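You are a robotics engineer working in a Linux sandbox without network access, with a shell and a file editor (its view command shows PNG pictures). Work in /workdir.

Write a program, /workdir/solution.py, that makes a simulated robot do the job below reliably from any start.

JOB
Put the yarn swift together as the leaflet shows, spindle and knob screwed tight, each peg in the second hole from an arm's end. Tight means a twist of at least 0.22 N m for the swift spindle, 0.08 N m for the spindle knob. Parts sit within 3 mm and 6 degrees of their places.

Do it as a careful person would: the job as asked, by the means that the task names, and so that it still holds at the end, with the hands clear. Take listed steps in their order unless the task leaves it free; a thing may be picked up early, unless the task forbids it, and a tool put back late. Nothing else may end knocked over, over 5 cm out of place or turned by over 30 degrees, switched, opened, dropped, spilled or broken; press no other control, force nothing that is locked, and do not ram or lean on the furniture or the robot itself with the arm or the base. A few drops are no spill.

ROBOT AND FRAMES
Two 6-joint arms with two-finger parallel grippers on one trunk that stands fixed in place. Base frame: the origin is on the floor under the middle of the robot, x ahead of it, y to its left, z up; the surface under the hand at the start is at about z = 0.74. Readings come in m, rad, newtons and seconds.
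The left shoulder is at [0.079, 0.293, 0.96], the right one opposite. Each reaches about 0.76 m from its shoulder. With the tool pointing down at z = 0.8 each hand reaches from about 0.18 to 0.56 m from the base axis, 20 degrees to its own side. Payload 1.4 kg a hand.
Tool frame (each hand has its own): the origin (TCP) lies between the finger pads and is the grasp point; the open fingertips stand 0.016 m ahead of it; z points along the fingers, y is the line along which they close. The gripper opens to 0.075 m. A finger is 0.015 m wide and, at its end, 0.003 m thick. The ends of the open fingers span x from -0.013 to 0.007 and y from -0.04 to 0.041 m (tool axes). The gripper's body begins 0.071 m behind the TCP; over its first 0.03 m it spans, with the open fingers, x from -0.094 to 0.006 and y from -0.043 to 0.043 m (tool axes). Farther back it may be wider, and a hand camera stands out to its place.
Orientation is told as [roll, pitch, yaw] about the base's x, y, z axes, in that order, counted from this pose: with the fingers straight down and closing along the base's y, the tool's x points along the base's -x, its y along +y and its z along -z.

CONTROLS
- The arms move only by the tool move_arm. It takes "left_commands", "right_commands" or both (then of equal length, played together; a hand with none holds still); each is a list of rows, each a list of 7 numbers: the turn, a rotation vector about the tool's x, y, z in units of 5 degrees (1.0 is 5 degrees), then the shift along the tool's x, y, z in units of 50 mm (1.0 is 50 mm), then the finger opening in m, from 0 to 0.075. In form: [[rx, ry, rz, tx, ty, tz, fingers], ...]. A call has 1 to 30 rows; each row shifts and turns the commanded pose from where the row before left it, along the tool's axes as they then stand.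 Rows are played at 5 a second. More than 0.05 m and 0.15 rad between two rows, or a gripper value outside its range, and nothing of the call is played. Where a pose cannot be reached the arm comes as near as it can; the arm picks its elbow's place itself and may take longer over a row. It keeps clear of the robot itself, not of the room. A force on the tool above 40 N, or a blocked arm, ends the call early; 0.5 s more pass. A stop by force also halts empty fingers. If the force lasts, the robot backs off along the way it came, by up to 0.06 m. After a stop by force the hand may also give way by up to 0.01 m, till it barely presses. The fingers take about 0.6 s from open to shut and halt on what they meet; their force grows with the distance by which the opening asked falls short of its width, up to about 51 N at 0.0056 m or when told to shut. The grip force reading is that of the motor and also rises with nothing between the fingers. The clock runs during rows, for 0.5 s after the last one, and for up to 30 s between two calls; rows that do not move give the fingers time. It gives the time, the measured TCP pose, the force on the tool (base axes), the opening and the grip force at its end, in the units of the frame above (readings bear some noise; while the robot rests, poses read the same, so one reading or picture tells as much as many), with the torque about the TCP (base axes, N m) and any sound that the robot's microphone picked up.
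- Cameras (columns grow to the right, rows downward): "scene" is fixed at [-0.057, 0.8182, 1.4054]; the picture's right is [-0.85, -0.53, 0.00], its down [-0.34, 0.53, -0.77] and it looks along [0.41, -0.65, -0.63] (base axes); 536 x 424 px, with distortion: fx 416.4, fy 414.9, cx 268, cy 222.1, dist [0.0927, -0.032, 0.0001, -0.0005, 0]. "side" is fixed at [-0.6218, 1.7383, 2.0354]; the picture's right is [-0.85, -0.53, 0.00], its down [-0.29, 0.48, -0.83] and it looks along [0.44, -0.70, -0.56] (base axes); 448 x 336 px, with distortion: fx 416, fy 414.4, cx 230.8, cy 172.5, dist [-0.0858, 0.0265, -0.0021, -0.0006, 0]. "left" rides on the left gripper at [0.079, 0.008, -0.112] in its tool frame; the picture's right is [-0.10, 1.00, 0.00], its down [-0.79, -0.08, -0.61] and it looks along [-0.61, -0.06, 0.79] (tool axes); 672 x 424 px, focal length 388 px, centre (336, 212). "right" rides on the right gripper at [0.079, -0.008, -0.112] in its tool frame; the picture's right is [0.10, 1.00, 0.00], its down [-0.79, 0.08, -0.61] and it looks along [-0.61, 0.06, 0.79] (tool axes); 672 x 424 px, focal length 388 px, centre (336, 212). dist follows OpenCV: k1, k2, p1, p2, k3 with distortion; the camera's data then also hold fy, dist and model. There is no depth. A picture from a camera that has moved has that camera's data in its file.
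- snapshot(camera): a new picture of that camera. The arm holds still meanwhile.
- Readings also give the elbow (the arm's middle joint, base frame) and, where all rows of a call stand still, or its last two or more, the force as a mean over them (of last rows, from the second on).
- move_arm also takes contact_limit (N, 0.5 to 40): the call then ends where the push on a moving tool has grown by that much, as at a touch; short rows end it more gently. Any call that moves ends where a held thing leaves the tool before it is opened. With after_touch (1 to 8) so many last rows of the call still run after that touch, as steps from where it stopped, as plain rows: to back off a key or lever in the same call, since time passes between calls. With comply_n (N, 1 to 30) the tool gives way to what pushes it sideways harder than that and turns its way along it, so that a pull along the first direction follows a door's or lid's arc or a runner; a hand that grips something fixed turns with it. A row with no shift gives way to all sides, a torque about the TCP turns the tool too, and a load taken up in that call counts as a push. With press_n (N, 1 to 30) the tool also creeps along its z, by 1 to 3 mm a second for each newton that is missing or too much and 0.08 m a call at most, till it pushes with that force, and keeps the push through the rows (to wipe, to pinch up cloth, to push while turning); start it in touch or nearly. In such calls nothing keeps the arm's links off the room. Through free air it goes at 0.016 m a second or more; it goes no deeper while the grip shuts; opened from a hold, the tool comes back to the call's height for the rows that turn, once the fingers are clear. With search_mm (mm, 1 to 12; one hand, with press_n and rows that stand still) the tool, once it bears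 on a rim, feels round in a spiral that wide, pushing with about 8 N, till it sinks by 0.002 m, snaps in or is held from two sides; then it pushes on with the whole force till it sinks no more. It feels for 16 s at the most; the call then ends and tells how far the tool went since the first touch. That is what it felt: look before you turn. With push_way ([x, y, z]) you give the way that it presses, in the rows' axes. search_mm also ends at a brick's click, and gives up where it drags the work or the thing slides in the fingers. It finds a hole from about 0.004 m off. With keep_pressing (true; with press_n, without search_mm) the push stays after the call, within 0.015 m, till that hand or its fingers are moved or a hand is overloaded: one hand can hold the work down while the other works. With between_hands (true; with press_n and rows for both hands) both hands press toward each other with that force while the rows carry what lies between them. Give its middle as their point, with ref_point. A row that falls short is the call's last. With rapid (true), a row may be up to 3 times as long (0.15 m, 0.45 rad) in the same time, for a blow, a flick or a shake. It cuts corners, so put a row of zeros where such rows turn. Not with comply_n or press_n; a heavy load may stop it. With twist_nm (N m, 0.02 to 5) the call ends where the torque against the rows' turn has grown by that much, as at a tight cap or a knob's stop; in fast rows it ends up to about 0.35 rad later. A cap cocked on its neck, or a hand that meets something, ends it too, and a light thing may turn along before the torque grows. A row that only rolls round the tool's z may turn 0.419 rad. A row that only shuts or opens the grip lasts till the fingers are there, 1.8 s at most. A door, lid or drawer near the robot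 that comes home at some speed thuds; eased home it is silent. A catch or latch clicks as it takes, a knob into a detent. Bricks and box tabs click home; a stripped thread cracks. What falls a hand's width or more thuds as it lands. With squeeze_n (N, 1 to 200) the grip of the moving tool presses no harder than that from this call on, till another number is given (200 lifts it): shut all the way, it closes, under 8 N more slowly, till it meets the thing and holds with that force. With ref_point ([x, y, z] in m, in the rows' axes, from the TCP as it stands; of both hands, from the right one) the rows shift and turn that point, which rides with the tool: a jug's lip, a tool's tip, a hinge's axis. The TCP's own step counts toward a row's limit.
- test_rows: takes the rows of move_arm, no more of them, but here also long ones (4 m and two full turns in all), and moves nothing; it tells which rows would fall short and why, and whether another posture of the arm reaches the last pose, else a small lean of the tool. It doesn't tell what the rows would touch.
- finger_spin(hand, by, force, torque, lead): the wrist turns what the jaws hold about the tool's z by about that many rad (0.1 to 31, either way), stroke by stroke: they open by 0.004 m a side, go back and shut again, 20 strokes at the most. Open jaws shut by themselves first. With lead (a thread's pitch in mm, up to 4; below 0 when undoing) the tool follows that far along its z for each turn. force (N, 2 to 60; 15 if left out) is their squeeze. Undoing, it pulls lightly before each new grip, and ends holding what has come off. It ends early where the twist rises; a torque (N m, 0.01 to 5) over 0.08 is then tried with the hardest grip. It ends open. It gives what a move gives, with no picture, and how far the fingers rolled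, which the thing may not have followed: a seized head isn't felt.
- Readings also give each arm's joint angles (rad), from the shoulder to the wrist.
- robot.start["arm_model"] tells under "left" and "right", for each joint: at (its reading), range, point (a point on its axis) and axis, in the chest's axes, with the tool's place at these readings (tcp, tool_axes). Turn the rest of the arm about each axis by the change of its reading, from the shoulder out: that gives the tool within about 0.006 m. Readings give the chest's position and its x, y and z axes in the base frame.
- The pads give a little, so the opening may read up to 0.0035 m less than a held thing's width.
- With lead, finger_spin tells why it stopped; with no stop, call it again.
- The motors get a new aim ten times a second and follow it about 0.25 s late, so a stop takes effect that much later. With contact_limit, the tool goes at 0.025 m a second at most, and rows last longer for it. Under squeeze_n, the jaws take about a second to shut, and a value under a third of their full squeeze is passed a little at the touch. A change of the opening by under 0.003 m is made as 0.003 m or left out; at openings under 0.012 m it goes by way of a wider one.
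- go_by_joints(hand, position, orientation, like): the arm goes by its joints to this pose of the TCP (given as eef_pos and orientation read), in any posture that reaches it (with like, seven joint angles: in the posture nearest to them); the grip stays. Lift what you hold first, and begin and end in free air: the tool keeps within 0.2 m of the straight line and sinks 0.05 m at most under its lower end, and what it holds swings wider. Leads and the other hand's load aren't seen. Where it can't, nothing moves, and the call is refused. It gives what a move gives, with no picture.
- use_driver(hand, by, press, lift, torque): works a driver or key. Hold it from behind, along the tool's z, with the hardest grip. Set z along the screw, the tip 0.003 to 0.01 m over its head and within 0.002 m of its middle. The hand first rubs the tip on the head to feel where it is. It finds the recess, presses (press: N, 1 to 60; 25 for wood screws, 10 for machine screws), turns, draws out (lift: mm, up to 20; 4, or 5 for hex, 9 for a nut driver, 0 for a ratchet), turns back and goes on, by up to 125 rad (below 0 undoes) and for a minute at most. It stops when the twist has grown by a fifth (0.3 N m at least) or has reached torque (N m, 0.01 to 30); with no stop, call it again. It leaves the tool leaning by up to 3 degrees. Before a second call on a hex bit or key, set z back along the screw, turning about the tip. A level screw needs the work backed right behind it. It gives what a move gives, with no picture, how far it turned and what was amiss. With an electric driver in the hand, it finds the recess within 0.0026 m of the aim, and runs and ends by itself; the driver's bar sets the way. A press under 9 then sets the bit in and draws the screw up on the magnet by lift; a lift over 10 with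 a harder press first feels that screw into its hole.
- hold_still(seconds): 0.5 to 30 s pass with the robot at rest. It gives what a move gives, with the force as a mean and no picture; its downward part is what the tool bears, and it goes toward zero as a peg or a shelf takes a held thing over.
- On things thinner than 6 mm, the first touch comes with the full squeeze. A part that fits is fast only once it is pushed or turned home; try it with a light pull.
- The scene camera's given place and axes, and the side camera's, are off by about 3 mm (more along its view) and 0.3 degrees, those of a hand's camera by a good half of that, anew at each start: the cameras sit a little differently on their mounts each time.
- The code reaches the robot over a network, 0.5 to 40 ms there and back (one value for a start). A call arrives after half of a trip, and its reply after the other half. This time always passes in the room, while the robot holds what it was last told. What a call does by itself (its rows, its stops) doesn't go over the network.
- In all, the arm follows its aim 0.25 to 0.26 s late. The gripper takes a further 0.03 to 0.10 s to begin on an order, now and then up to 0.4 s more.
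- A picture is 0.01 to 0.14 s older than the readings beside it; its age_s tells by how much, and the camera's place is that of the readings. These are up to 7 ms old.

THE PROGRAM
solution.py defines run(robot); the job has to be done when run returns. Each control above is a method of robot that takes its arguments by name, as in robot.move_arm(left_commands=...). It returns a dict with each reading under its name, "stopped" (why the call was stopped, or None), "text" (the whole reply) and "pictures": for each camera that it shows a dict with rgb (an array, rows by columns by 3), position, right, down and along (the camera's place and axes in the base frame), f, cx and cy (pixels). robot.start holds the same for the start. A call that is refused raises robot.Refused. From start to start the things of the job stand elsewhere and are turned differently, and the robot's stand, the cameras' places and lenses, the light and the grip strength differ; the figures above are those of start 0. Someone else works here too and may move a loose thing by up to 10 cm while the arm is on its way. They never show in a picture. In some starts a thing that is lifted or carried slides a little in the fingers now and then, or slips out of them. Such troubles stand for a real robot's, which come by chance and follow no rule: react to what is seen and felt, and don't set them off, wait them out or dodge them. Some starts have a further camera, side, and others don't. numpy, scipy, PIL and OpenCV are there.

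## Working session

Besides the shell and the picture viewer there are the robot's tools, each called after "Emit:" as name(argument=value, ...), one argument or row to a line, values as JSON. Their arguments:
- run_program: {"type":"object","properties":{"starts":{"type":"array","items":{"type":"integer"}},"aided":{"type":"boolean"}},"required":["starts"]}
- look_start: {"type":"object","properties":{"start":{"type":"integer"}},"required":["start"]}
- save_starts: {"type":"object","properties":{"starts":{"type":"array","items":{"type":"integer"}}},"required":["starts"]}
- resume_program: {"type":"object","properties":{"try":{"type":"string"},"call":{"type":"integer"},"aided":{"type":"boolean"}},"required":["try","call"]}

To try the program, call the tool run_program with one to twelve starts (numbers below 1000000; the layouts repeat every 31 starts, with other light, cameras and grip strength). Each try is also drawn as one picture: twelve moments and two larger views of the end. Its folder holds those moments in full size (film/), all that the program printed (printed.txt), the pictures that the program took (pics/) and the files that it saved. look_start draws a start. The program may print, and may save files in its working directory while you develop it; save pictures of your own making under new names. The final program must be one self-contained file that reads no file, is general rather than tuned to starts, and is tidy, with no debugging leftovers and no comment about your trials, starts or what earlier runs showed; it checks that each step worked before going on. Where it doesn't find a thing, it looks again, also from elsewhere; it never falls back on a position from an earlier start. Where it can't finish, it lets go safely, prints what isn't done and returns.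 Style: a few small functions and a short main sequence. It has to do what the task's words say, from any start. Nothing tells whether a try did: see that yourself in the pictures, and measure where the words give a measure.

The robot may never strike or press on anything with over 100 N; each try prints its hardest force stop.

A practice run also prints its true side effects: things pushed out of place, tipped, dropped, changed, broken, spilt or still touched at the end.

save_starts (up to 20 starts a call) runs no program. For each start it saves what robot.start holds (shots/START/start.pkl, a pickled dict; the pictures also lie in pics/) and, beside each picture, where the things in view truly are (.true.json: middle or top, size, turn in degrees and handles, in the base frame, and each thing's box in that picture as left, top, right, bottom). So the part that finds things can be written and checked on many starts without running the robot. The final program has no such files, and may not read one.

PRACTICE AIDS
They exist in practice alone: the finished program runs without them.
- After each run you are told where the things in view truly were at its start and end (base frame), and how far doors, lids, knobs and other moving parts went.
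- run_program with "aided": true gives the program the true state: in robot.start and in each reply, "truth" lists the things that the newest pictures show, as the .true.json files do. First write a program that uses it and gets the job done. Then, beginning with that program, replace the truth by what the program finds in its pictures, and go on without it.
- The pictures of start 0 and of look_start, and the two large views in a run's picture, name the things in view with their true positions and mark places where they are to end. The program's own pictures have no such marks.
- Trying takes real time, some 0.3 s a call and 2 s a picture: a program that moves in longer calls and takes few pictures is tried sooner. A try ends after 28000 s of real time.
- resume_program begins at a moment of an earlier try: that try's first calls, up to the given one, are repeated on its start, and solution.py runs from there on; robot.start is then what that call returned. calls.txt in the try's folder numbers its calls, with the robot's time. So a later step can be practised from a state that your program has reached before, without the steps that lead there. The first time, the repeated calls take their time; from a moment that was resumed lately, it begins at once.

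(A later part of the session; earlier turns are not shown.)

```bash
cd /workdir; cat src/a_geom.py src/b_shapes.py src/c_belief.py
```

```text
"""Assembles the yarn swift: feet, spindle, ring, arms, knob and pegs, in the leaflet's order.

The joints read some degrees off, so every grasp and every fit is aimed by the hand's own camera:
models of the parts are fitted to the edges in its picture, and the hand moves by what they show.
"""
import functools
import itertools
from typing import NamedTuple

import cv2
import numpy as np
from scipy.linalg import block_diag, eigh
from scipy.spatial import ConvexHull
from scipy.spatial.transform import Rotation

# ---------------------------------------------------------------- poses

X, Y, Z = np.eye(3)
DOWN = np.diag([-1.0, 1.0, -1.0])
TABLE = 0.74


def unit(v):
    v = np.asarray(v, float)
    return v / np.maximum(np.linalg.norm(v, axis=-1, keepdims=True), 1e-12)


def rot(v):
    return cv2.Rodrigues(np.asarray(v, float))[0]


def rotvec(R):
    return Rotation.from_matrix(R[:3, :3]).as_rotvec()


def pose(p=(0, 0, 0), R=np.eye(3)):
    T = np.eye(4)
    T[:3, :3], T[:3, 3] = R, p
    return T


def inv(T):
    return pose(-T[:3, :3].T @ T[:3, 3], T[:3, :3].T)


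def apply(T, points):
    return np.asarray(points) @ T[:3, :3].T + T[:3, 3]


def moved(T, shift=(0, 0, 0), turn=(0, 0, 0), about=None):
    """T turned about a point (its own origin unless given) and shifted, both in base axes."""
    about = T[:3, 3] if about is None else about
    R = rot(turn)
    return pose(about + R @ (T[:3, 3] - about) + shift, R @ T[:3, :3])


def raised(T, height):
    return pose(T[:3, 3] + Z * height, T[:3, :3])


def gap(A, B):
    """The shift and turn that take pose A to pose B."""
    return np.r_[B[:3, 3] - A[:3, 3], rotvec(B[:3, :3] @ A[:3, :3].T)]


def between(A, B, share):
    d = gap(A, B) * share
    return moved(A, d[:3], d[3:])


def heading(v):
    return np.arctan2(v[1], v[0])


def wrap(angle, period=2 * np.pi):
    return (angle + period / 2) % period - period / 2


def swing(a, b):
    """The shortest turn that takes direction a to direction b."""
    axis = np.cross(a, b)
    return unit(axis) * np.arctan2(np.linalg.norm(axis), np.dot(a, b))


def norm(v):
    return float(np.linalg.norm(v))


# ---------------------------------------------------------------- shapes of the parts

SMOOTH, SHARP, HOLE = range(3)


class Shape:
    """Sampled edges for fitting to pictures, and convex pieces for hiding and for clearance."""

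    def __init__(self, margin=0.0007):
        self.edges = np.zeros((0, 15))
        self.hulls = []
        self.radius, self.margin = 0.0, margin

    def edge(self, a, b, face1, face2, kind, rounding=0.0):
        a, b = np.asarray(a, float), np.asarray(b, float)
        count = int(norm(b - a) / 0.00201) + 1
        points = a + np.outer((np.arange(count) + 0.5) / count, b - a)
        rest = np.r_[unit(b - a), face1, face2, kind, norm(b - a) / count, rounding]
        self.edges = np.vstack([self.edges, np.c_[points, np.tile(rest, (count, 1))]])

    def hull(self, corners):
        corners = np.asarray(corners, float)
        planes = np.unique(ConvexHull(corners).equations.round(5), axis=0)
        self.hulls.append((planes, corners))
        self.radius = max(self.radius, np.linalg.norm(corners, axis=1).max())
        return self

    def skin(self):
        """Points all over the surface, about a centimetre apart."""
        points = []
        for _, corners in self.hulls:
            for face in corners[ConvexHull(corners).simplices]:
                n = int(np.ptp(face, axis=0).max() / 0.008) + 1
                points += [np.array([i, j, n - i - j]) @ face / n for i in range(n + 1) for j in range(n + 1 - i)]
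        points = np.array(points)[np.unique(np.round(np.divide(points, 0.011)), axis=0, return_index=True)[1]]
        return np.vstack([points] + [corners for _, corners in self.hulls])

    def contains(self, points):
        return any((points @ planes[:, :3].T + planes[:, 3] < 0).all(1).any() for planes, _ in self.hulls)

    def box(self, low, high):
        return self.hull(list(itertools.product(*zip(low, high))))

    def prism(self, outline, half):
        """An outline in x and z, counter-clockwise, drawn out along y. Its long edges and its corners are rounded."""
        corners = np.array([(x, 0, z) for x, z in outline], float)
        faces = unit(np.cross(Y, np.roll(corners, -1, 0) - corners))
        for i, (a, b) in enumerate(zip(corners, np.roll(corners, -1, 0))):
            rounding = 0.0007 if abs(b[0] - a[0]) > 0.05 else 0.0017 if abs(a[0]) > 0.05 else 0
            for side in (-Y, Y):
                self.edge(a + side * half, b + side * half, faces[i], side, SHARP, rounding)
            self.edge(a - Y * half, a + Y * half, faces[i - 1], faces[i], SHARP)
        return self

    def lathe(self, profile, sides=36):
        """A turned body: (radius, z) from its foot to its top."""
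        profile = np.array([(0, profile[0][1]), *profile, (0, profile[-1][1])], float)
        slopes = unit(np.diff(profile, axis=0)) @ [[0, -1], [1, 0]]
        step = 2 * np.pi / sides

        def turned(v, k):
            return np.array([v[0] * np.cos(k * step), v[0] * np.sin(k * step), v[1]])

        for i in range(1, len(profile) - 1):
            kind = SHARP if slopes[i - 1] @ slopes[i] < 0.8 else SMOOTH
            a, b = profile[i], profile[i + 1]
            for k in range(sides):
                self.edge(turned(a, k), turned(a, k + 1), turned(slopes[i - 1], k + 0.5),
                          turned(slopes[i], k + 0.5), kind)
                if b[1] > a[1]:
                    self.edge(turned(a, k), turned(b, k), turned(slopes[i], k - 0.5), turned(slopes[i], k + 0.5), SMOOTH)
            if b[1] > a[1]:
                self.hull([turned(v, k) for v in (a, b) for k in range(0, sides, 3)])
        return self

    def hole(self, x, y, z, radius, up):
        ring = [np.array([x + radius * np.cos(a), y + radius * np.sin(a), z]) for a in np.linspace(0, 2 * np.pi, 17)]
        for a, b in zip(ring, ring[1:]):
            self.edge(a, b, Z * up, unit((a + b) / 2 - [x, y, z]), HOLE)
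        return self


def bar(length, width, height, notch_up, floor, pads, holes):
    """A bar with a half-lap notch whose floor is at that z. It stands on pads."""
    l, w, h, n = length / 2, width / 2, height / 2, width / 2 + 0.00035
    low = pads + 0.001 - h
    if notch_up:
        outline = [(-l, low), (l, low), (l, h), (n, h), (n, floor), (-n, floor), (-n, h), (-l, h)]
    else:
        outline = [(-l, low), (-n, low), (-n, floor), (n, floor), (n, low), (l, low), (l, h), (-l, h)]
    shape = Shape().prism(outline, w).box((-l, -w, low), (-n, w, h)).box((n, -w, low), (l, w, h))
    shape.box((-l, -w, low if notch_up else floor), (l, w, floor if notch_up else h))
    for x, radius in holes:
        shape.hole(x, 0, floor if notch_up and x == 0 else h, radius, 1)
    return shape


ARM_HOLES = [(x, 0.004) for x in (0, -0.18, -0.14, -0.1, 0.1, 0.14, 0.18)]
LOWER_FOOT = bar(0.28, 0.044, 0.024, True, 0.0015, 0.003, [(0, 0.00675)])
UPPER_FOOT = bar(0.28, 0.044, 0.024, False, 0.0015, 0.003, [(0, 0.00435)])
LOWER_ARM = bar(0.4, 0.032, 0.016, True, 0, 0, ARM_HOLES)
UPPER_ARM = bar(0.4, 0.032, 0.016, False, 0, 0, ARM_HOLES)
RING = Shape().lathe([(0.0147, -0.005), (0.0152, 0.005)]).hole(0, 0, 0.005, 0.004, 1)
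KNOB = Shape().lathe([(0.0151, -0.0115), (0.0151, 0.007), (0.0117, 0.0113)])
SPINDLE = Shape().lathe([(0.003, -0.045), (0.0039, -0.044), (0.0039, -0.025), (0.017, -0.025), (0.017, 0.0012),
                         (0.0138, 0.0067), (0.00375, 0.0067), (0.00375, 0.045)])
PEG = Shape().lathe([(0.003, -0.049), (0.00375, -0.048), (0.00375, -0.035), (0.0078, -0.035), (0.0078, -0.0313),
                     (0.006, -0.023), (0.006, 0.025), (0.0078, 0.033), (0.0078, 0.0475), (0.006, 0.049)])
BLOCK = Shape().prism([(-0.095, -0.014), (0.095, -0.014), (0.095, 0.015), (-0.095, 0.015)], 0.055)
BLOCK.box((-0.095, -0.055, -0.015), (0.095, 0.055, 0.015))
STAND = Shape(0.004).box((-0.09, -0.432, 0.8), (0.164, 0.432, 0.85)).box((-0.09, -0.04, 0.8), (-0.01, 0.04, 1.5))
STAND.box((0.01, 0.25, 0.8), (0.11, 0.35, 1.0)).box((0.01, -0.35, 0.8), (0.11, -0.25, 1.0))
LEAFLET = Shape(0.008)
for edge in np.linspace(0, 0.9, 10):
    LEAFLET.hull([(x, y, z) for y in (-0.212, 0.212) for k in (edge, edge + 0.1)
                  for x, z in ((0.1365 * k - 0.0965, 0.265 * k), (0.1365 * k - 0.085, 0))])

FINGER = [(x, y, 0.0165) for x in (-0.004, 0.007) for y in (0, 0.002)] + [(0.008, 0.007, -0.015), (-0.022, 0.006, -0.015),
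                                                                          (-0.022, 0, -0.015), (0.008, 0, -0.015)]
KNUCKLE = FINGER[4:] + [(x, y, z) for x in (-0.055, 0.009) for y in (0, 0.023) for z in (-0.055, -0.072)]


@functools.cache
def gripper(millimetres):
    """A hand at this opening, in its tool frame: body, motor, wrist, camera and fingers."""
    shape = Shape(0.002).box((-0.094, -0.043, -0.101), (0.008, 0.043, -0.064))
    shape.box((-0.08, -0.035, -0.27), (-0.008, 0.035, -0.1)).box((-0.01, -0.015, -0.17), (0.066, 0.015, -0.125))
    shape.box((0.064, -0.024, -0.142), (0.107, 0.024, -0.113))
    for side in (-1, 1):
        for piece in (FINGER, KNUCKLE):
            shape.hull((np.array(piece) + Y * millimetres / 2000) * [1, side, 1])
    return shape


FINGER_OUTLINE = [  # mm, in the left hand's tool frame, fully open
    (8.9, -38.3, 9.0, 8.8, -42.8, -15.2), (9.0, -44.0, -19.0, 8.6, -59.6, -54.9), (8.6, -60.1, -57.4, 8.8, -60.0, -62.4),
    (-43.2, -36.3, -44.0, -6.0, -36.0, 9.0), (-2.1, -37.0, 13.6, 4.5, -37.1, 14.0), (7.5, -36.9, 12.0, 7.5, -38.4, 12.3),
    (8.7, 43.6, -14.1, 8.8, 39.6, 8.0), (8.7, 57.3, -47.8, 8.9, 44.8, -18.5), (8.9, 59.1, -71.2, 8.7, 59.2, -56.0),
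    (-8.1, 37.6, 13.7, -39.2, 38.5, -28.8), (1.8, 38.5, 18.3, -4.9, 38.3, 17.5), (7.7, 39.4, 12.0, 7.7, 38.0, 12.2),
    (8.5, 25.0, -65.5, 8.8, 7.3, -65.6)]


def finger_outline(sign):
    """The open fingers as the hand's own camera sees them; the right hand is the left one's mirror image."""
    shape, mirror = Shape(), np.array([1, sign, 1])
    for a, b in np.reshape(FINGER_OUTLINE, (-1, 2, 3)) / 1000:
        sight = unit(np.array([0.079, 0.008, -0.112]) - a)
        out = unit(np.cross(b - a, sight))
        shape.edge(a * mirror, b * mirror, unit(out + sight) * mirror, unit(out - sight) * mirror, SMOOTH)
    return shape

# ---------------------------------------------------------------- where things are believed to be

class Thing:
    """Something with a pose. It stands in the room, or it rides on a carrier: a hand or another part."""

    def __init__(self, name, shape=None, local=np.eye(4), carrier=None):
        self.name, self.shape, self.local, self.carrier = name, shape, local, carrier
        self.slot = None

    @property
    def T(self):
        return self.carrier.T @ self.local if self.carrier else self.local

    @property
    def p(self):
        return self.T[:3, 3]

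    def nudge(self, step):
        self.local = moved(self.local, step[:3], step[3:])

    def own_slope(self):
        return both(self.carrier.T if self.carrier else np.eye(3))


ROOM = Thing("room")


def both(T):
    """T's axes, for a shift and a turn together."""
    return np.kron(np.eye(2), T[:3, :3])


def lever(arm):
    """Carries a small shift and turn over to a point at that arm."""
    return np.block([[np.eye(3), np.cross(arm, np.eye(3))], [np.zeros((3, 3)), np.eye(3)]])


class Belief:
    """One Kalman filter for the errors of the arms, the cameras and the parts."""

    def __init__(self):
        self.P, self.members = np.zeros((0, 0)), []

    def enter(self, thing, spread):
        thing.slot = slice(len(self.P), len(self.P) + len(spread))
        self.P = block_diag(self.P, np.diag(np.square(spread)))
        self.members.append(thing)
        return thing

    def slope(self, thing, other=None):
        """How the thing's pose, as seen from the other, follows the estimated numbers."""
        H = lever(thing.p - thing.carrier.p) @ self.slope(thing.carrier) if thing.carrier else np.zeros((6, len(self.P)))
        if thing.slot:
            H[:, thing.slot] += thing.own_slope()
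        return H - lever(thing.p - other.p) @ self.slope(other) if other else H

    def doubt(self, thing, other):
        G = self.slope(thing, other)
        return G @ self.P @ G.T

    def loosen(self, thing, spread, keep=1.0):
        """Add doubt about the thing's pose on its carrier, keeping that share of what was known."""
        self.P[thing.slot] *= keep
        self.P[:, thing.slot] *= keep
        self.P[thing.slot, thing.slot] += np.diag(np.square(spread))

    def put(self, thing, local, spread, carrier=None):
        thing.local, thing.carrier = local, carrier
        self.loosen(thing, spread, keep=0.0)

    def hand_over(self, thing, carrier):
        """From now on the thing rides on this carrier, or on none."""
        base, F = carrier or ROOM, np.eye(len(self.P))
        F[thing.slot] = both(base.T).T @ self.slope(thing, base)
        self.P = F @ self.P @ F.T
        thing.local, thing.carrier = inv(base.T) @ thing.T, carrier

    def surprise(self, thing, other, T, information):
        """How unlikely it is that the thing is found at T: the square of that many standard deviations."""
        step = gap(thing.T, T)
        return step @ np.linalg.solve(np.eye(6) + information @ self.doubt(thing, other), information @ step)

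    def observe(self, thing, other, T, information):
        """Take in that the thing is at T, as seen from the other."""
        S = self.doubt(thing, other)
        step = S @ np.linalg.solve(np.eye(6) + information @ S, information @ gap(thing.T, T))
        wanted = inv(other.T) @ moved(thing.T, step[:3], step[3:])
        for _ in range(3):
            G = self.slope(thing, other)
            S = G @ self.P @ G.T + 1e-10 * np.eye(6)
            step = self.P @ G.T @ np.linalg.solve(S, gap(thing.T, other.T @ wanted))
            for member in self.members:
                member.nudge(step[member.slot])
        self.P -= self.P @ G.T @ np.linalg.solve(np.eye(6) + information @ S, information) @ G @ self.P
        self.P = (self.P + self.P.T) / 2

    def pin(self, thing, other, local, spread):
        """Take in that the thing has this pose on the other, within a spread along the other's axes."""
        self.observe(thing, other, other.T @ local, both(other.T) @ np.diag(1 / np.square(spread)) @ both(other.T).T)
```

```bash
cd /workdir; cat src/d_kin.py src/e_vision.py src/f_hand.py src/g_bench.py
```

```text
# ---------------------------------------------------------------- kinematics

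LIMITS = np.array([[-2.583, 3.019], [-1.536, 2.059], [0.34, 3.054], [-1.536, 1.536], [0.035, 3.107], [-2.059, 2.059]])
UPPER, FORE, BEND, WRIST = 0.264, 0.2523, 0.2403, 0.0739
WRIST_TO_TCP = np.array([0.044, 0, 0.1664])


def shoulder(sign):
    return np.array([0.06, 0.3 * sign, 0.96])


def forward(sign, q):
    """The tool's pose and the places of shoulder, elbow and the two wrist joints. sign is 1 for the left arm."""
    out = np.array([np.cos(q[0]), -sign * np.sin(q[0]), 0])

    def leaning(angle):
        return out * np.sin(angle) + Z * np.cos(angle)

    pitch = q[1] + q[2] + q[3]
    joints = shoulder(sign) + np.cumsum([0.02 * out, UPPER * leaning(q[1]), FORE * leaning(q[1] + q[2] - BEND),
                                         WRIST * leaning(pitch)], axis=0)
    ahead = leaning(pitch - np.pi / 2)
    R = np.column_stack([-ahead, np.cross(Z, out), leaning(pitch)])
    R = rot(ahead * sign * (q[4] - np.pi / 2)) @ R @ rot(-Z * sign * q[5])
    return pose(joints[3] + R @ WRIST_TO_TCP, R), joints


def inverse(sign, T):
    """The joint angles for one tool pose or a stack of them; not a number where it is too far."""
    R = T[..., :3, :3]
    x, y, z = np.moveaxis(T[..., :3, 3] - R @ WRIST_TO_TCP - shoulder(sign), -1, 0)
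    turn = np.arctan2(y, x)
    c, s = np.cos(turn), np.sin(turn)
    pitch = np.arctan2(R[..., 0, 2] * c + R[..., 1, 2] * s, R[..., 2, 2]) % (2 * np.pi)
    lean = np.arcsin(np.clip(R[..., 1, 2] * c - R[..., 0, 2] * s, -1, 1))
    ahead = np.stack([-c * np.cos(pitch), -s * np.cos(pitch), np.sin(pitch)], -1)
    roll = np.arctan2((ahead * R[..., 1]).sum(-1), -(ahead * R[..., 0]).sum(-1))
    r, h = np.hypot(x, y) - 0.02 - WRIST * np.sin(pitch), z - WRIST * np.cos(pitch)
    fold = (r * r + h * h - UPPER ** 2 - FORE ** 2) / (2 * UPPER * FORE)
    elbow = np.arccos(np.where(np.abs(fold) > 1, np.nan, fold))
    lift = np.arctan2(r, h) - np.arctan2(FORE * np.sin(elbow), UPPER + FORE * fold)
    return np.stack([-sign * turn, lift, elbow + BEND, pitch - lift - elbow - BEND, np.pi / 2 + sign * lean, -sign * roll], -1)


def slack(q):
    """How far the joints are from their nearest end, in rad."""
    return np.nan_to_num(np.minimum(q - LIMITS[:, 0], LIMITS[:, 1] - q).min(-1), nan=-1.0)


# ---------------------------------------------------------------- pictures

def sample(image, pixels):
    pixels = np.asarray(pixels, np.float32)
    flat = pixels.reshape(-1, 2)
    flat = np.resize(flat, (len(flat) // 1000 + 1, 1000, 2))
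    values = cv2.remap(image, flat, None, cv2.INTER_LINEAR, borderMode=cv2.BORDER_REPLICATE)
    return values.reshape((-1,) + image.shape[2:])[:pixels[..., 0].size].reshape(pixels.shape[:-1] + image.shape[2:])


def warmth(rgb):
    """Above zero for wood, below it for the blue table."""
    return (rgb[..., 0] - rgb[..., 2]) / (rgb[..., 0] + rgb[..., 2] + 12)


def stated_pose(picture):
    axes = np.column_stack([picture[k] for k in ("right", "down", "along")])
    return pose(picture["position"], Rotation.from_matrix(axes).as_matrix())


class View:
    """A picture, freed of distortion, with its camera (x right, y down, z along)."""

    def __init__(self, picture, camera):
        self.camera = camera
        self.f = np.array([picture["f"], picture.get("fy", picture["f"])])
        self.centre = np.array([picture["cx"], picture["cy"]]) - 0.5
        rgb = np.asarray(picture["rgb"], np.float32)
        if "dist" in picture:
            K = np.array([[self.f[0], 0, self.centre[0]], [0, self.f[1], self.centre[1]], [0, 0, 1]])
            rgb = cv2.undistort(rgb, K, np.asarray(picture["dist"], float))
        self.rgb = cv2.GaussianBlur(rgb, (0, 0), 0.7)
        self.soft = cv2.GaussianBlur(rgb, (0, 0), 1.6)
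        self.size = np.array(rgb.shape[1::-1])

    def project(self, points):
        local = apply(inv(self.camera.T), points)
        return local[..., :2] / np.maximum(local[..., 2:], 1e-3) * self.f + self.centre

    def shows(self, pixels, rim=4):
        return ((pixels > rim) & (pixels < self.size - 1 - rim)).all(-1)

    def hidden(self, points, thing, margin):
        """Which of the points lie behind the thing, grown by a margin."""
        back = inv(thing.T)
        eye = apply(back, self.camera.p)
        rays = apply(back, points) - eye
        behind = np.zeros(len(points), bool)
        near = np.flatnonzero(np.linalg.norm(np.cross(unit(rays), eye), axis=1) < thing.shape.radius + 0.003)
        for planes, _ in thing.shape.hulls if len(near) else []:
            rate = rays[near] @ planes[:, :3].T
            cut = (margin - planes[:, :3] @ eye - planes[:, 3]) / np.where(np.abs(rate) < 1e-12, 1e-12, rate)
            enter, leave = np.where(rate < 0, cut, 0).max(1), np.where(rate >= 0, cut, 1).min(1)
            behind[near] |= enter < np.minimum(leave, 1 - (8 * margin + 0.001 if margin > 0 else 0))
        return behind

    def edges(self, thing, others, spacing=4.0):
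        """The edges of the thing that this picture should show: their rows, outward normals, and which are outline."""
        rows, T = thing.shape.edges, thing.T
        sight = unit(apply(inv(T), self.camera.p) - rows[:, :3])
        facing = np.c_[(sight * rows[:, 6:9]).sum(1), (sight * rows[:, 9:12]).sum(1)]
        hole = rows[:, 12] == HOLE
        outline = ((facing[:, 0] > 0) != (facing[:, 1] > 0)) & ~hole
        keep = outline | ((rows[:, 12] == SHARP) & (facing.min(1) > 0.1)) | (hole & (facing[:, 0] > 0.3))
        rows, outline, hole, sight = rows[keep], outline[keep], hole[keep], sight[keep]
        corner = rows[:, 6:9] + rows[:, 9:12]
        rim = unit(np.cross(sight, rows[:, 3:6]))
        rim = np.where(outline[:, None], rim * np.sign((rim * corner).sum(1, keepdims=True)), unit(corner))
        corners = apply(T, rows[:, :3])
        rows[:, :3] += rows[:, 14:] * (rim - corner)
        points = apply(T, rows[:, :3])
        pixels = self.project(points)
        along = self.project(points + rows[:, 3:6] @ T[:3, :3].T * rows[:, 13:14]) - pixels
        normals = unit(along) @ [[0, 1], [-1, 0]]
        outward = np.where(hole[:, None], rows[:, 9:12], corner) @ T[:3, :3].T
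        normals *= np.where(((self.project(points + outward * 1e-3) - pixels) * normals).sum(1) < 0, -1, 1)[:, None]
        shown = self.shows(pixels)
        run = np.cumsum(np.linalg.norm(along, axis=1) * shown * np.where(hole, 2, 1)) // spacing
        keep = np.flatnonzero(shown & (np.diff(run, prepend=-1) > 0))
        for other in [thing] + others:
            if len(keep):
                keep = keep[~self.hidden(corners[keep], other, -0.0003 if other is thing else other.shape.margin)]
        return rows[keep], normals[keep], outline[keep]

    def probe(self, pixels, normals, outline, holes, reach):
        """How far along its normal each model edge is from the likeliest edge in the picture, and how strong that is."""
        steps = np.arange(-reach - 3, reach + 4)
        line = pixels[:, None] + normals[:, None] * steps[:, None]
        side = (normals @ [[0, 1], [-1, 0]])[:, None] * np.where(holes, 0.5, 1.3)[:, None, None]
        rgb = sum(sample(self.rgb, line + side * k) for k in (-1, 0, 1)) / 3
        slope = (rgb[:, 4:-2] - rgb[:, 2:-4]) / 2
        to_table = np.clip((warmth(rgb[:, :-6]) - warmth(rgb[:, 6:])) / 0.2, 0, 1)
        strength = np.sqrt((slope ** 2).mean(2))
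        strength = np.where(outline[:, None], 0.5 * strength + to_table * np.maximum(slope[..., 2] - slope[..., 0], 0), strength)
        strength = np.where(holes[:, None], np.maximum(slope[..., :2].mean(2), 0), strength)
        middle = strength[:, 1:-1]
        peaks = np.where((middle >= strength[:, :-2]) & (middle > strength[:, 2:]), middle, 0)
        best = (np.minimum(peaks, 40) * np.exp(-1.2 * (steps[4:-4] / reach) ** 2)).argmax(1)
        i = np.arange(len(best))
        low, top, high = strength[i, best], strength[i, best + 1], strength[i, best + 2]
        offset = steps[4:-4][best] + np.clip(0.5 * (high - low) / np.maximum(2 * top - low - high, 1e-6), -0.5, 0.5)
        return offset, np.clip((peaks[i, best] - 2) / 8, 0, 1)

    def flow(self, thing, rows):
        """The pixels of these edge points, and how they move as the thing shifts and turns."""
        points = apply(thing.T, rows[:, :3])
        pixels = self.project(points)
        shift = np.stack([(self.project(points + axis * 1e-5) - pixels) / 1e-5 for axis in np.eye(3)], 2)
        return pixels, np.concatenate([shift, np.cross((points - thing.p)[:, None], shift)], 2)

    def search(self, thing, edges, doubt):
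        """The step, within the doubt, that lays the thing's edges best on those of the picture."""
        rows, normals, outline = edges
        pixels, flow = self.flow(thing, rows)
        root = np.linalg.cholesky(doubt + 1e-12 * np.eye(6))
        J = np.einsum("pi,pik->pk", normals, flow) @ root
        worth = np.sqrt(np.einsum("pi,ij,pj->p", J, np.linalg.inv(J.T @ J + 50 * np.eye(6)), J))
        picked = np.searchsorted(np.cumsum(worth) / worth.sum(), (np.arange(120) + 0.5) / 120)
        pixels, flow, normals, outline, holes = (part[picked] for part in (pixels, flow, normals, outline, rows[:, 12] == HOLE))
        _, sizes, ways = np.linalg.svd((flow @ root).reshape(-1, 6) / np.sqrt(len(picked)), full_matrices=False)
        counts = np.round(np.minimum(3 * sizes[:4] / 2.5, [14, 12, 5, 2])).astype(int)
        if counts[0] < 2:
            return np.zeros(6)
        grid = np.array(list(itertools.product(*[np.linspace(-3, 3, 2 * n + 1) if n > 1 else [0] for n in counts])))
        grid = grid[np.linalg.norm(grid, axis=1) < 3.3]
        steps = grid @ ways[:4] @ root.T
        places = pixels + np.einsum("pik,sk->spi", flow, steps)
        inside, outside = sample(self.soft, places - 2.5 * normals), sample(self.soft, places + 2.5 * normals)
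        contrast = np.where(holes, (outside - inside).mean(2), np.abs(inside - outside).mean(2))
        score = 0.6 * np.clip(contrast / 40, 0, 1) + outline * np.clip((warmth(inside) - warmth(outside)) / 0.25, 0, 1)
        return steps[(score.mean(1) - 0.01 * (grid ** 2).sum(1)).argmax()]

    def fit(self, thing, others, doubt):
        """Where this picture shows the thing, starting from where it is believed to be."""
        trial = Thing(thing.name, thing.shape, thing.T)
        edges = self.edges(trial, others)
        if len(edges[0]) < 12:
            return None
        total = self.search(trial, edges, doubt)
        for reach in (8, 6, 4, 3, 3):
            trial.local = moved(thing.T, total[:3], total[3:])
            rows, normals, outline = self.edges(trial, others)
            if len(rows) < 12:
                return None
            pixels, flow = self.flow(trial, rows)
            J = np.einsum("pi,pik->pk", normals, flow)
            offset, weight = self.probe(pixels, normals, outline, rows[:, 12] == HOLE, reach)
            step = np.zeros(6)
            for scale in np.array([0.6, 0.4, 0.25, 0.2]) * reach:
                w = weight / (1 + ((offset - J @ step) / scale) ** 2) ** 2 / 1.5 ** 2
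                information = J.T @ (J * w[:, None])
                cap = np.linalg.inv(np.eye(6) + information @ MODEL_ERROR)
                pull = cap @ (J.T @ (w * offset) + information @ total)
                information = cap @ information
                step = doubt @ np.linalg.solve(np.eye(6) + information @ doubt, pull) - total
            total = total + step
        met = (np.abs(offset - J @ step) < 1.5) & (weight > 0.25)
        known = 4 * np.linalg.inv(doubt + LEEWAY)
        weakest = eigh(J[met].T @ J[met] + known, J.T @ J + known, eigvals_only=True)[0]
        return Sighting(moved(thing.T, total[:3], total[3:]), information, met.mean(), weakest, len(met))


class Sighting(NamedTuple):
    """A fitted pose, with the share of the edges that were met: in all, and in the least supported direction."""
    T: np.ndarray
    information: np.ndarray
    met: float
    weakest: float
    count: int

    @property
    def quality(self):
        return self.met + 0.5 * min(self.weakest, 0.6) - 0.3


MODEL_ERROR = np.diag(np.square([0.00015] * 3 + [0.001] * 3))
LEEWAY = np.diag(np.square([0.0015] * 3 + [0.008] * 3))

# ---------------------------------------------------------------- hands

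OPEN = 0.075
ARM_ERRORS = [0.03] * 5 + [0.07] + [0.03] * 4 + [0.006] * 3 + [0.012] * 2 + [0.005] * 3
WOBBLE = [0.0006] * 3 + [0.0026] * 3


class Arm(Thing):
    """The tool's pose by its reading, with the joints' offsets and sag and the errors of the base and the tool."""

    def __init__(self, sign):
        super().__init__("arm", local=np.zeros(len(ARM_ERRORS)))
        self.sign, self.read, self.cache = sign, None, None

    def true(self, read, errors=None):
        e = self.local if errors is None else errors
        q = inverse(self.sign, read)
        if np.isnan(q).any():
            return read
        T, joints = forward(self.sign, q)
        out = np.array([np.cos(q[0]), -self.sign * np.sin(q[0]), 0])
        load = np.r_[(joints[:3] - T[:3, 3]) @ out, (joints[3] - T[:3, 3]) @ np.cross(Z, out)]
        T = forward(self.sign, q + e[:6] + np.r_[0, e[6:10] * load, 0])[0] @ pose(e[15:])
        return moved(T, e[10:13], np.r_[e[13:15], 0], shoulder(self.sign))

    def note(self, read):
        self.read, self.cache = read, {}

    @property
    def T(self):
        if "T" not in self.cache:
            self.cache["T"] = self.true(self.read)
        return self.cache["T"]

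    def nudge(self, step):
        self.local = self.local + step
        self.cache.pop("T", None)

    def own_slope(self):
        if "slope" not in self.cache:
            steps = self.local + 1e-5 * np.eye(len(self.local))
            self.cache["slope"] = np.column_stack([gap(self.T, self.true(self.read, e)) / 1e-5 for e in steps])
        return self.cache["slope"]


def line(A, B, stride):
    """The poses of the rows that lead straight from A to B."""
    d = gap(A, B)
    count = int(np.ceil(max(norm(d[:3]) / stride, norm(d[3:]) / min(0.14, 8 * stride), 1e-3)))
    return [between(A, B, (i + 1) / count) for i in range(count)]


class Trouble(Exception):
    """A step did not go as planned."""


class Hand(Thing):
    """A gripper with its camera. It is told true poses, and works out the readings that go with them."""

    def __init__(self, robot, side, belief):
        self.robot, self.belief, self.sign = robot, belief, 1 if side == "left" else -1
        self.arm = belief.enter(Arm(self.sign), ARM_ERRORS)
        super().__init__(side, carrier=self.arm)
        belief.enter(self, WOBBLE)
        self.grip, self.held = OPEN, None
        self.note(robot.start)
        self.command, self.lag = self.arm.read, np.zeros(6)
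        mount = inv(self.arm.read) @ stated_pose(robot.start["pictures"][side])
        self.camera = belief.enter(Thing("camera", local=mount, carrier=self), [0.002] * 3 + [0.003] * 3)

    def note(self, reply):
        R = Rotation.from_euler("xyz", reply[self.name + "_orientation"]).as_matrix() @ DOWN
        read = pose(reply[self.name + "_eef_pos"], R)
        if self.arm.read is not None:
            keep = np.exp(-norm(gap(self.arm.read, read) * [8, 8, 8, 2, 2, 2]) - 0.02)
            self.local = between(np.eye(4), self.local, keep)
            self.belief.loosen(self, np.multiply(WOBBLE, np.sqrt(1 - keep ** 2)), keep)
            self.belief.loosen(self.arm, np.multiply(ARM_ERRORS, 0.02 * np.sqrt(1 - keep)))
        self.arm.note(read)
        self.reply, self.force = reply, np.array(reply[self.name + "_contact_force"])
        self.opening = reply[self.name + "_opening"]
        self.shape = gripper(round(self.opening * 500) * 2)

    def picture(self):
        return View(self.robot.snapshot(camera=self.name)["pictures"][self.name], self.camera)

    def reading(self, T):
        """The reading at which the tool truly is at T."""
        read = T
        for _ in range(4):
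            d = gap(self.arm.true(read) @ self.local, T)
            read = moved(read, d[:3], d[3:])
        return read

    def joints(self, poses):
        """The joint readings, roughly, for true poses of the tool."""
        return inverse(self.sign, poses) - self.arm.local[:6]

    def play(self, path, **options):
        """Go through these readings, one a row, with the command ahead of them by the lag."""
        aims = [self.command]
        for T in path:
            aims += line(aims[-1], moved(T, self.lag[:3], self.lag[3:]), 0.049)
        for first in range(0, len(aims) - 1, 30):
            part = aims[first:first + 31]
            steps = [inv(A) @ B for A, B in zip(part, part[1:])]
            rows = [[*map(float, np.r_[np.degrees(rotvec(d)) / 5, d[:3, 3] / 0.05]), self.grip] for d in steps]
            self.note(self.robot.move_arm(**{self.name + "_commands": rows}, **options))
            self.command = part[-1]
            stopped = self.reply["stopped"]
            if stopped or norm(gap(self.command, self.arm.read)[:3]) > 0.03:
                self.rest()
                raise Trouble(f"the {self.name} arm was stopped: {stopped or 'it fell short'}")

    def rest(self):
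        """Take the load off the arm: its command becomes the pose that it has."""
        here = {"position": "_eef_pos", "orientation": "_orientation", "like": "_joint angles"}
        self.command, self.lag = self.arm.read, np.zeros(6)
        self.note(self.robot.go_by_joints(hand=self.name, **{key: self.reply[self.name + v] for key, v in here.items()}))

    def trim(self):
        """Make up, from now on, for what friction and load keep the tool behind its command in free air."""
        self.lag = gap(self.arm.read, self.command)

    def go(self, *poses, stride=0.02):
        path = [self.arm.read]
        for T in poses:
            path += line(path[-1], self.reading(T), stride)
        self.play(path[1:])

    def settle(self, T, within, tries=3):
        """Go to T in free air, and correct till it is that near."""
        for _ in range(tries):
            d = gap(self.T, T)
            if max(norm(d[:2]), abs(d[2]) / 2, norm(d[3:]) / 12) < within:
                break
            self.trim()
            self.go(T)

    def fingers(self, opening):
        self.grip = float(np.clip(opening, 0, OPEN))
        self.play([self.arm.read])


# ---------------------------------------------------------------- the bench: what is on it, and keeping track of that

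SLIDE = np.array([0.001, 0.001, 0.0001, 0.001, 0.001, 0.01])
SLIP = np.array([0.001, 0.0001, 0.001, 0.004, 0.02, 0.002])


class Bench:
    def __init__(self, robot):
        self.robot, self.belief, self.things, self.fixtures = robot, Belief(), [], [Thing("stand", STAND)]
        self.hands = [Hand(robot, side, self.belief) for side in ("left", "right")]
        for hand in self.hands:
            view = View(robot.start["pictures"][hand.name], hand.camera)
            self.sight(view, Thing("fingers", finger_outline(hand.sign), carrier=hand), [])

    def sight(self, view, thing, others):
        """Fit the thing to the picture. True if it is seen, False if it is not where it should be, None if hidden."""
        doubt = 2 * self.belief.doubt(thing, view.camera) + LEEWAY
        play = SLIP if thing.carrier in self.hands else SLIDE
        found = view.fit(thing, others, doubt)
        if found is None:
            return None
        if found.quality < 0.8:
            axes = thing.own_slope()
            again = view.fit(thing, others, doubt + axes @ np.diag(np.square(4 * play)) @ axes.T)
            found = again if again and again.quality > found.quality + 0.1 else found
        for size in (0.5, 1, 2, 4, 0) if found.quality > 0.55 else ():
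            if self.belief.surprise(thing, view.camera, found.T, found.information) < 12:
                self.belief.observe(thing, view.camera, found.T, found.information)
                return True
            self.belief.loosen(view.camera.carrier, np.multiply(WOBBLE, min(size, 1)))
            if thing.slot:
                self.belief.loosen(thing, play * size)
        return False

    def look(self, hand):
        view = hand.picture()
        everything = self.things + self.fixtures + self.hands
        shown = {thing: len(view.edges(thing, [hand])[0]) for thing in self.things}
        if hand.held:
            self.belief.loosen(hand.held, SLIP * 0.3)
        seen = {}
        for _ in range(2):
            for thing in sorted(self.things, key=shown.get, reverse=True):
                if shown[thing] and seen.get(thing, False) is False:
                    seen[thing] = self.sight(view, thing, [other for other in everything if other is not thing])
        return seen
```

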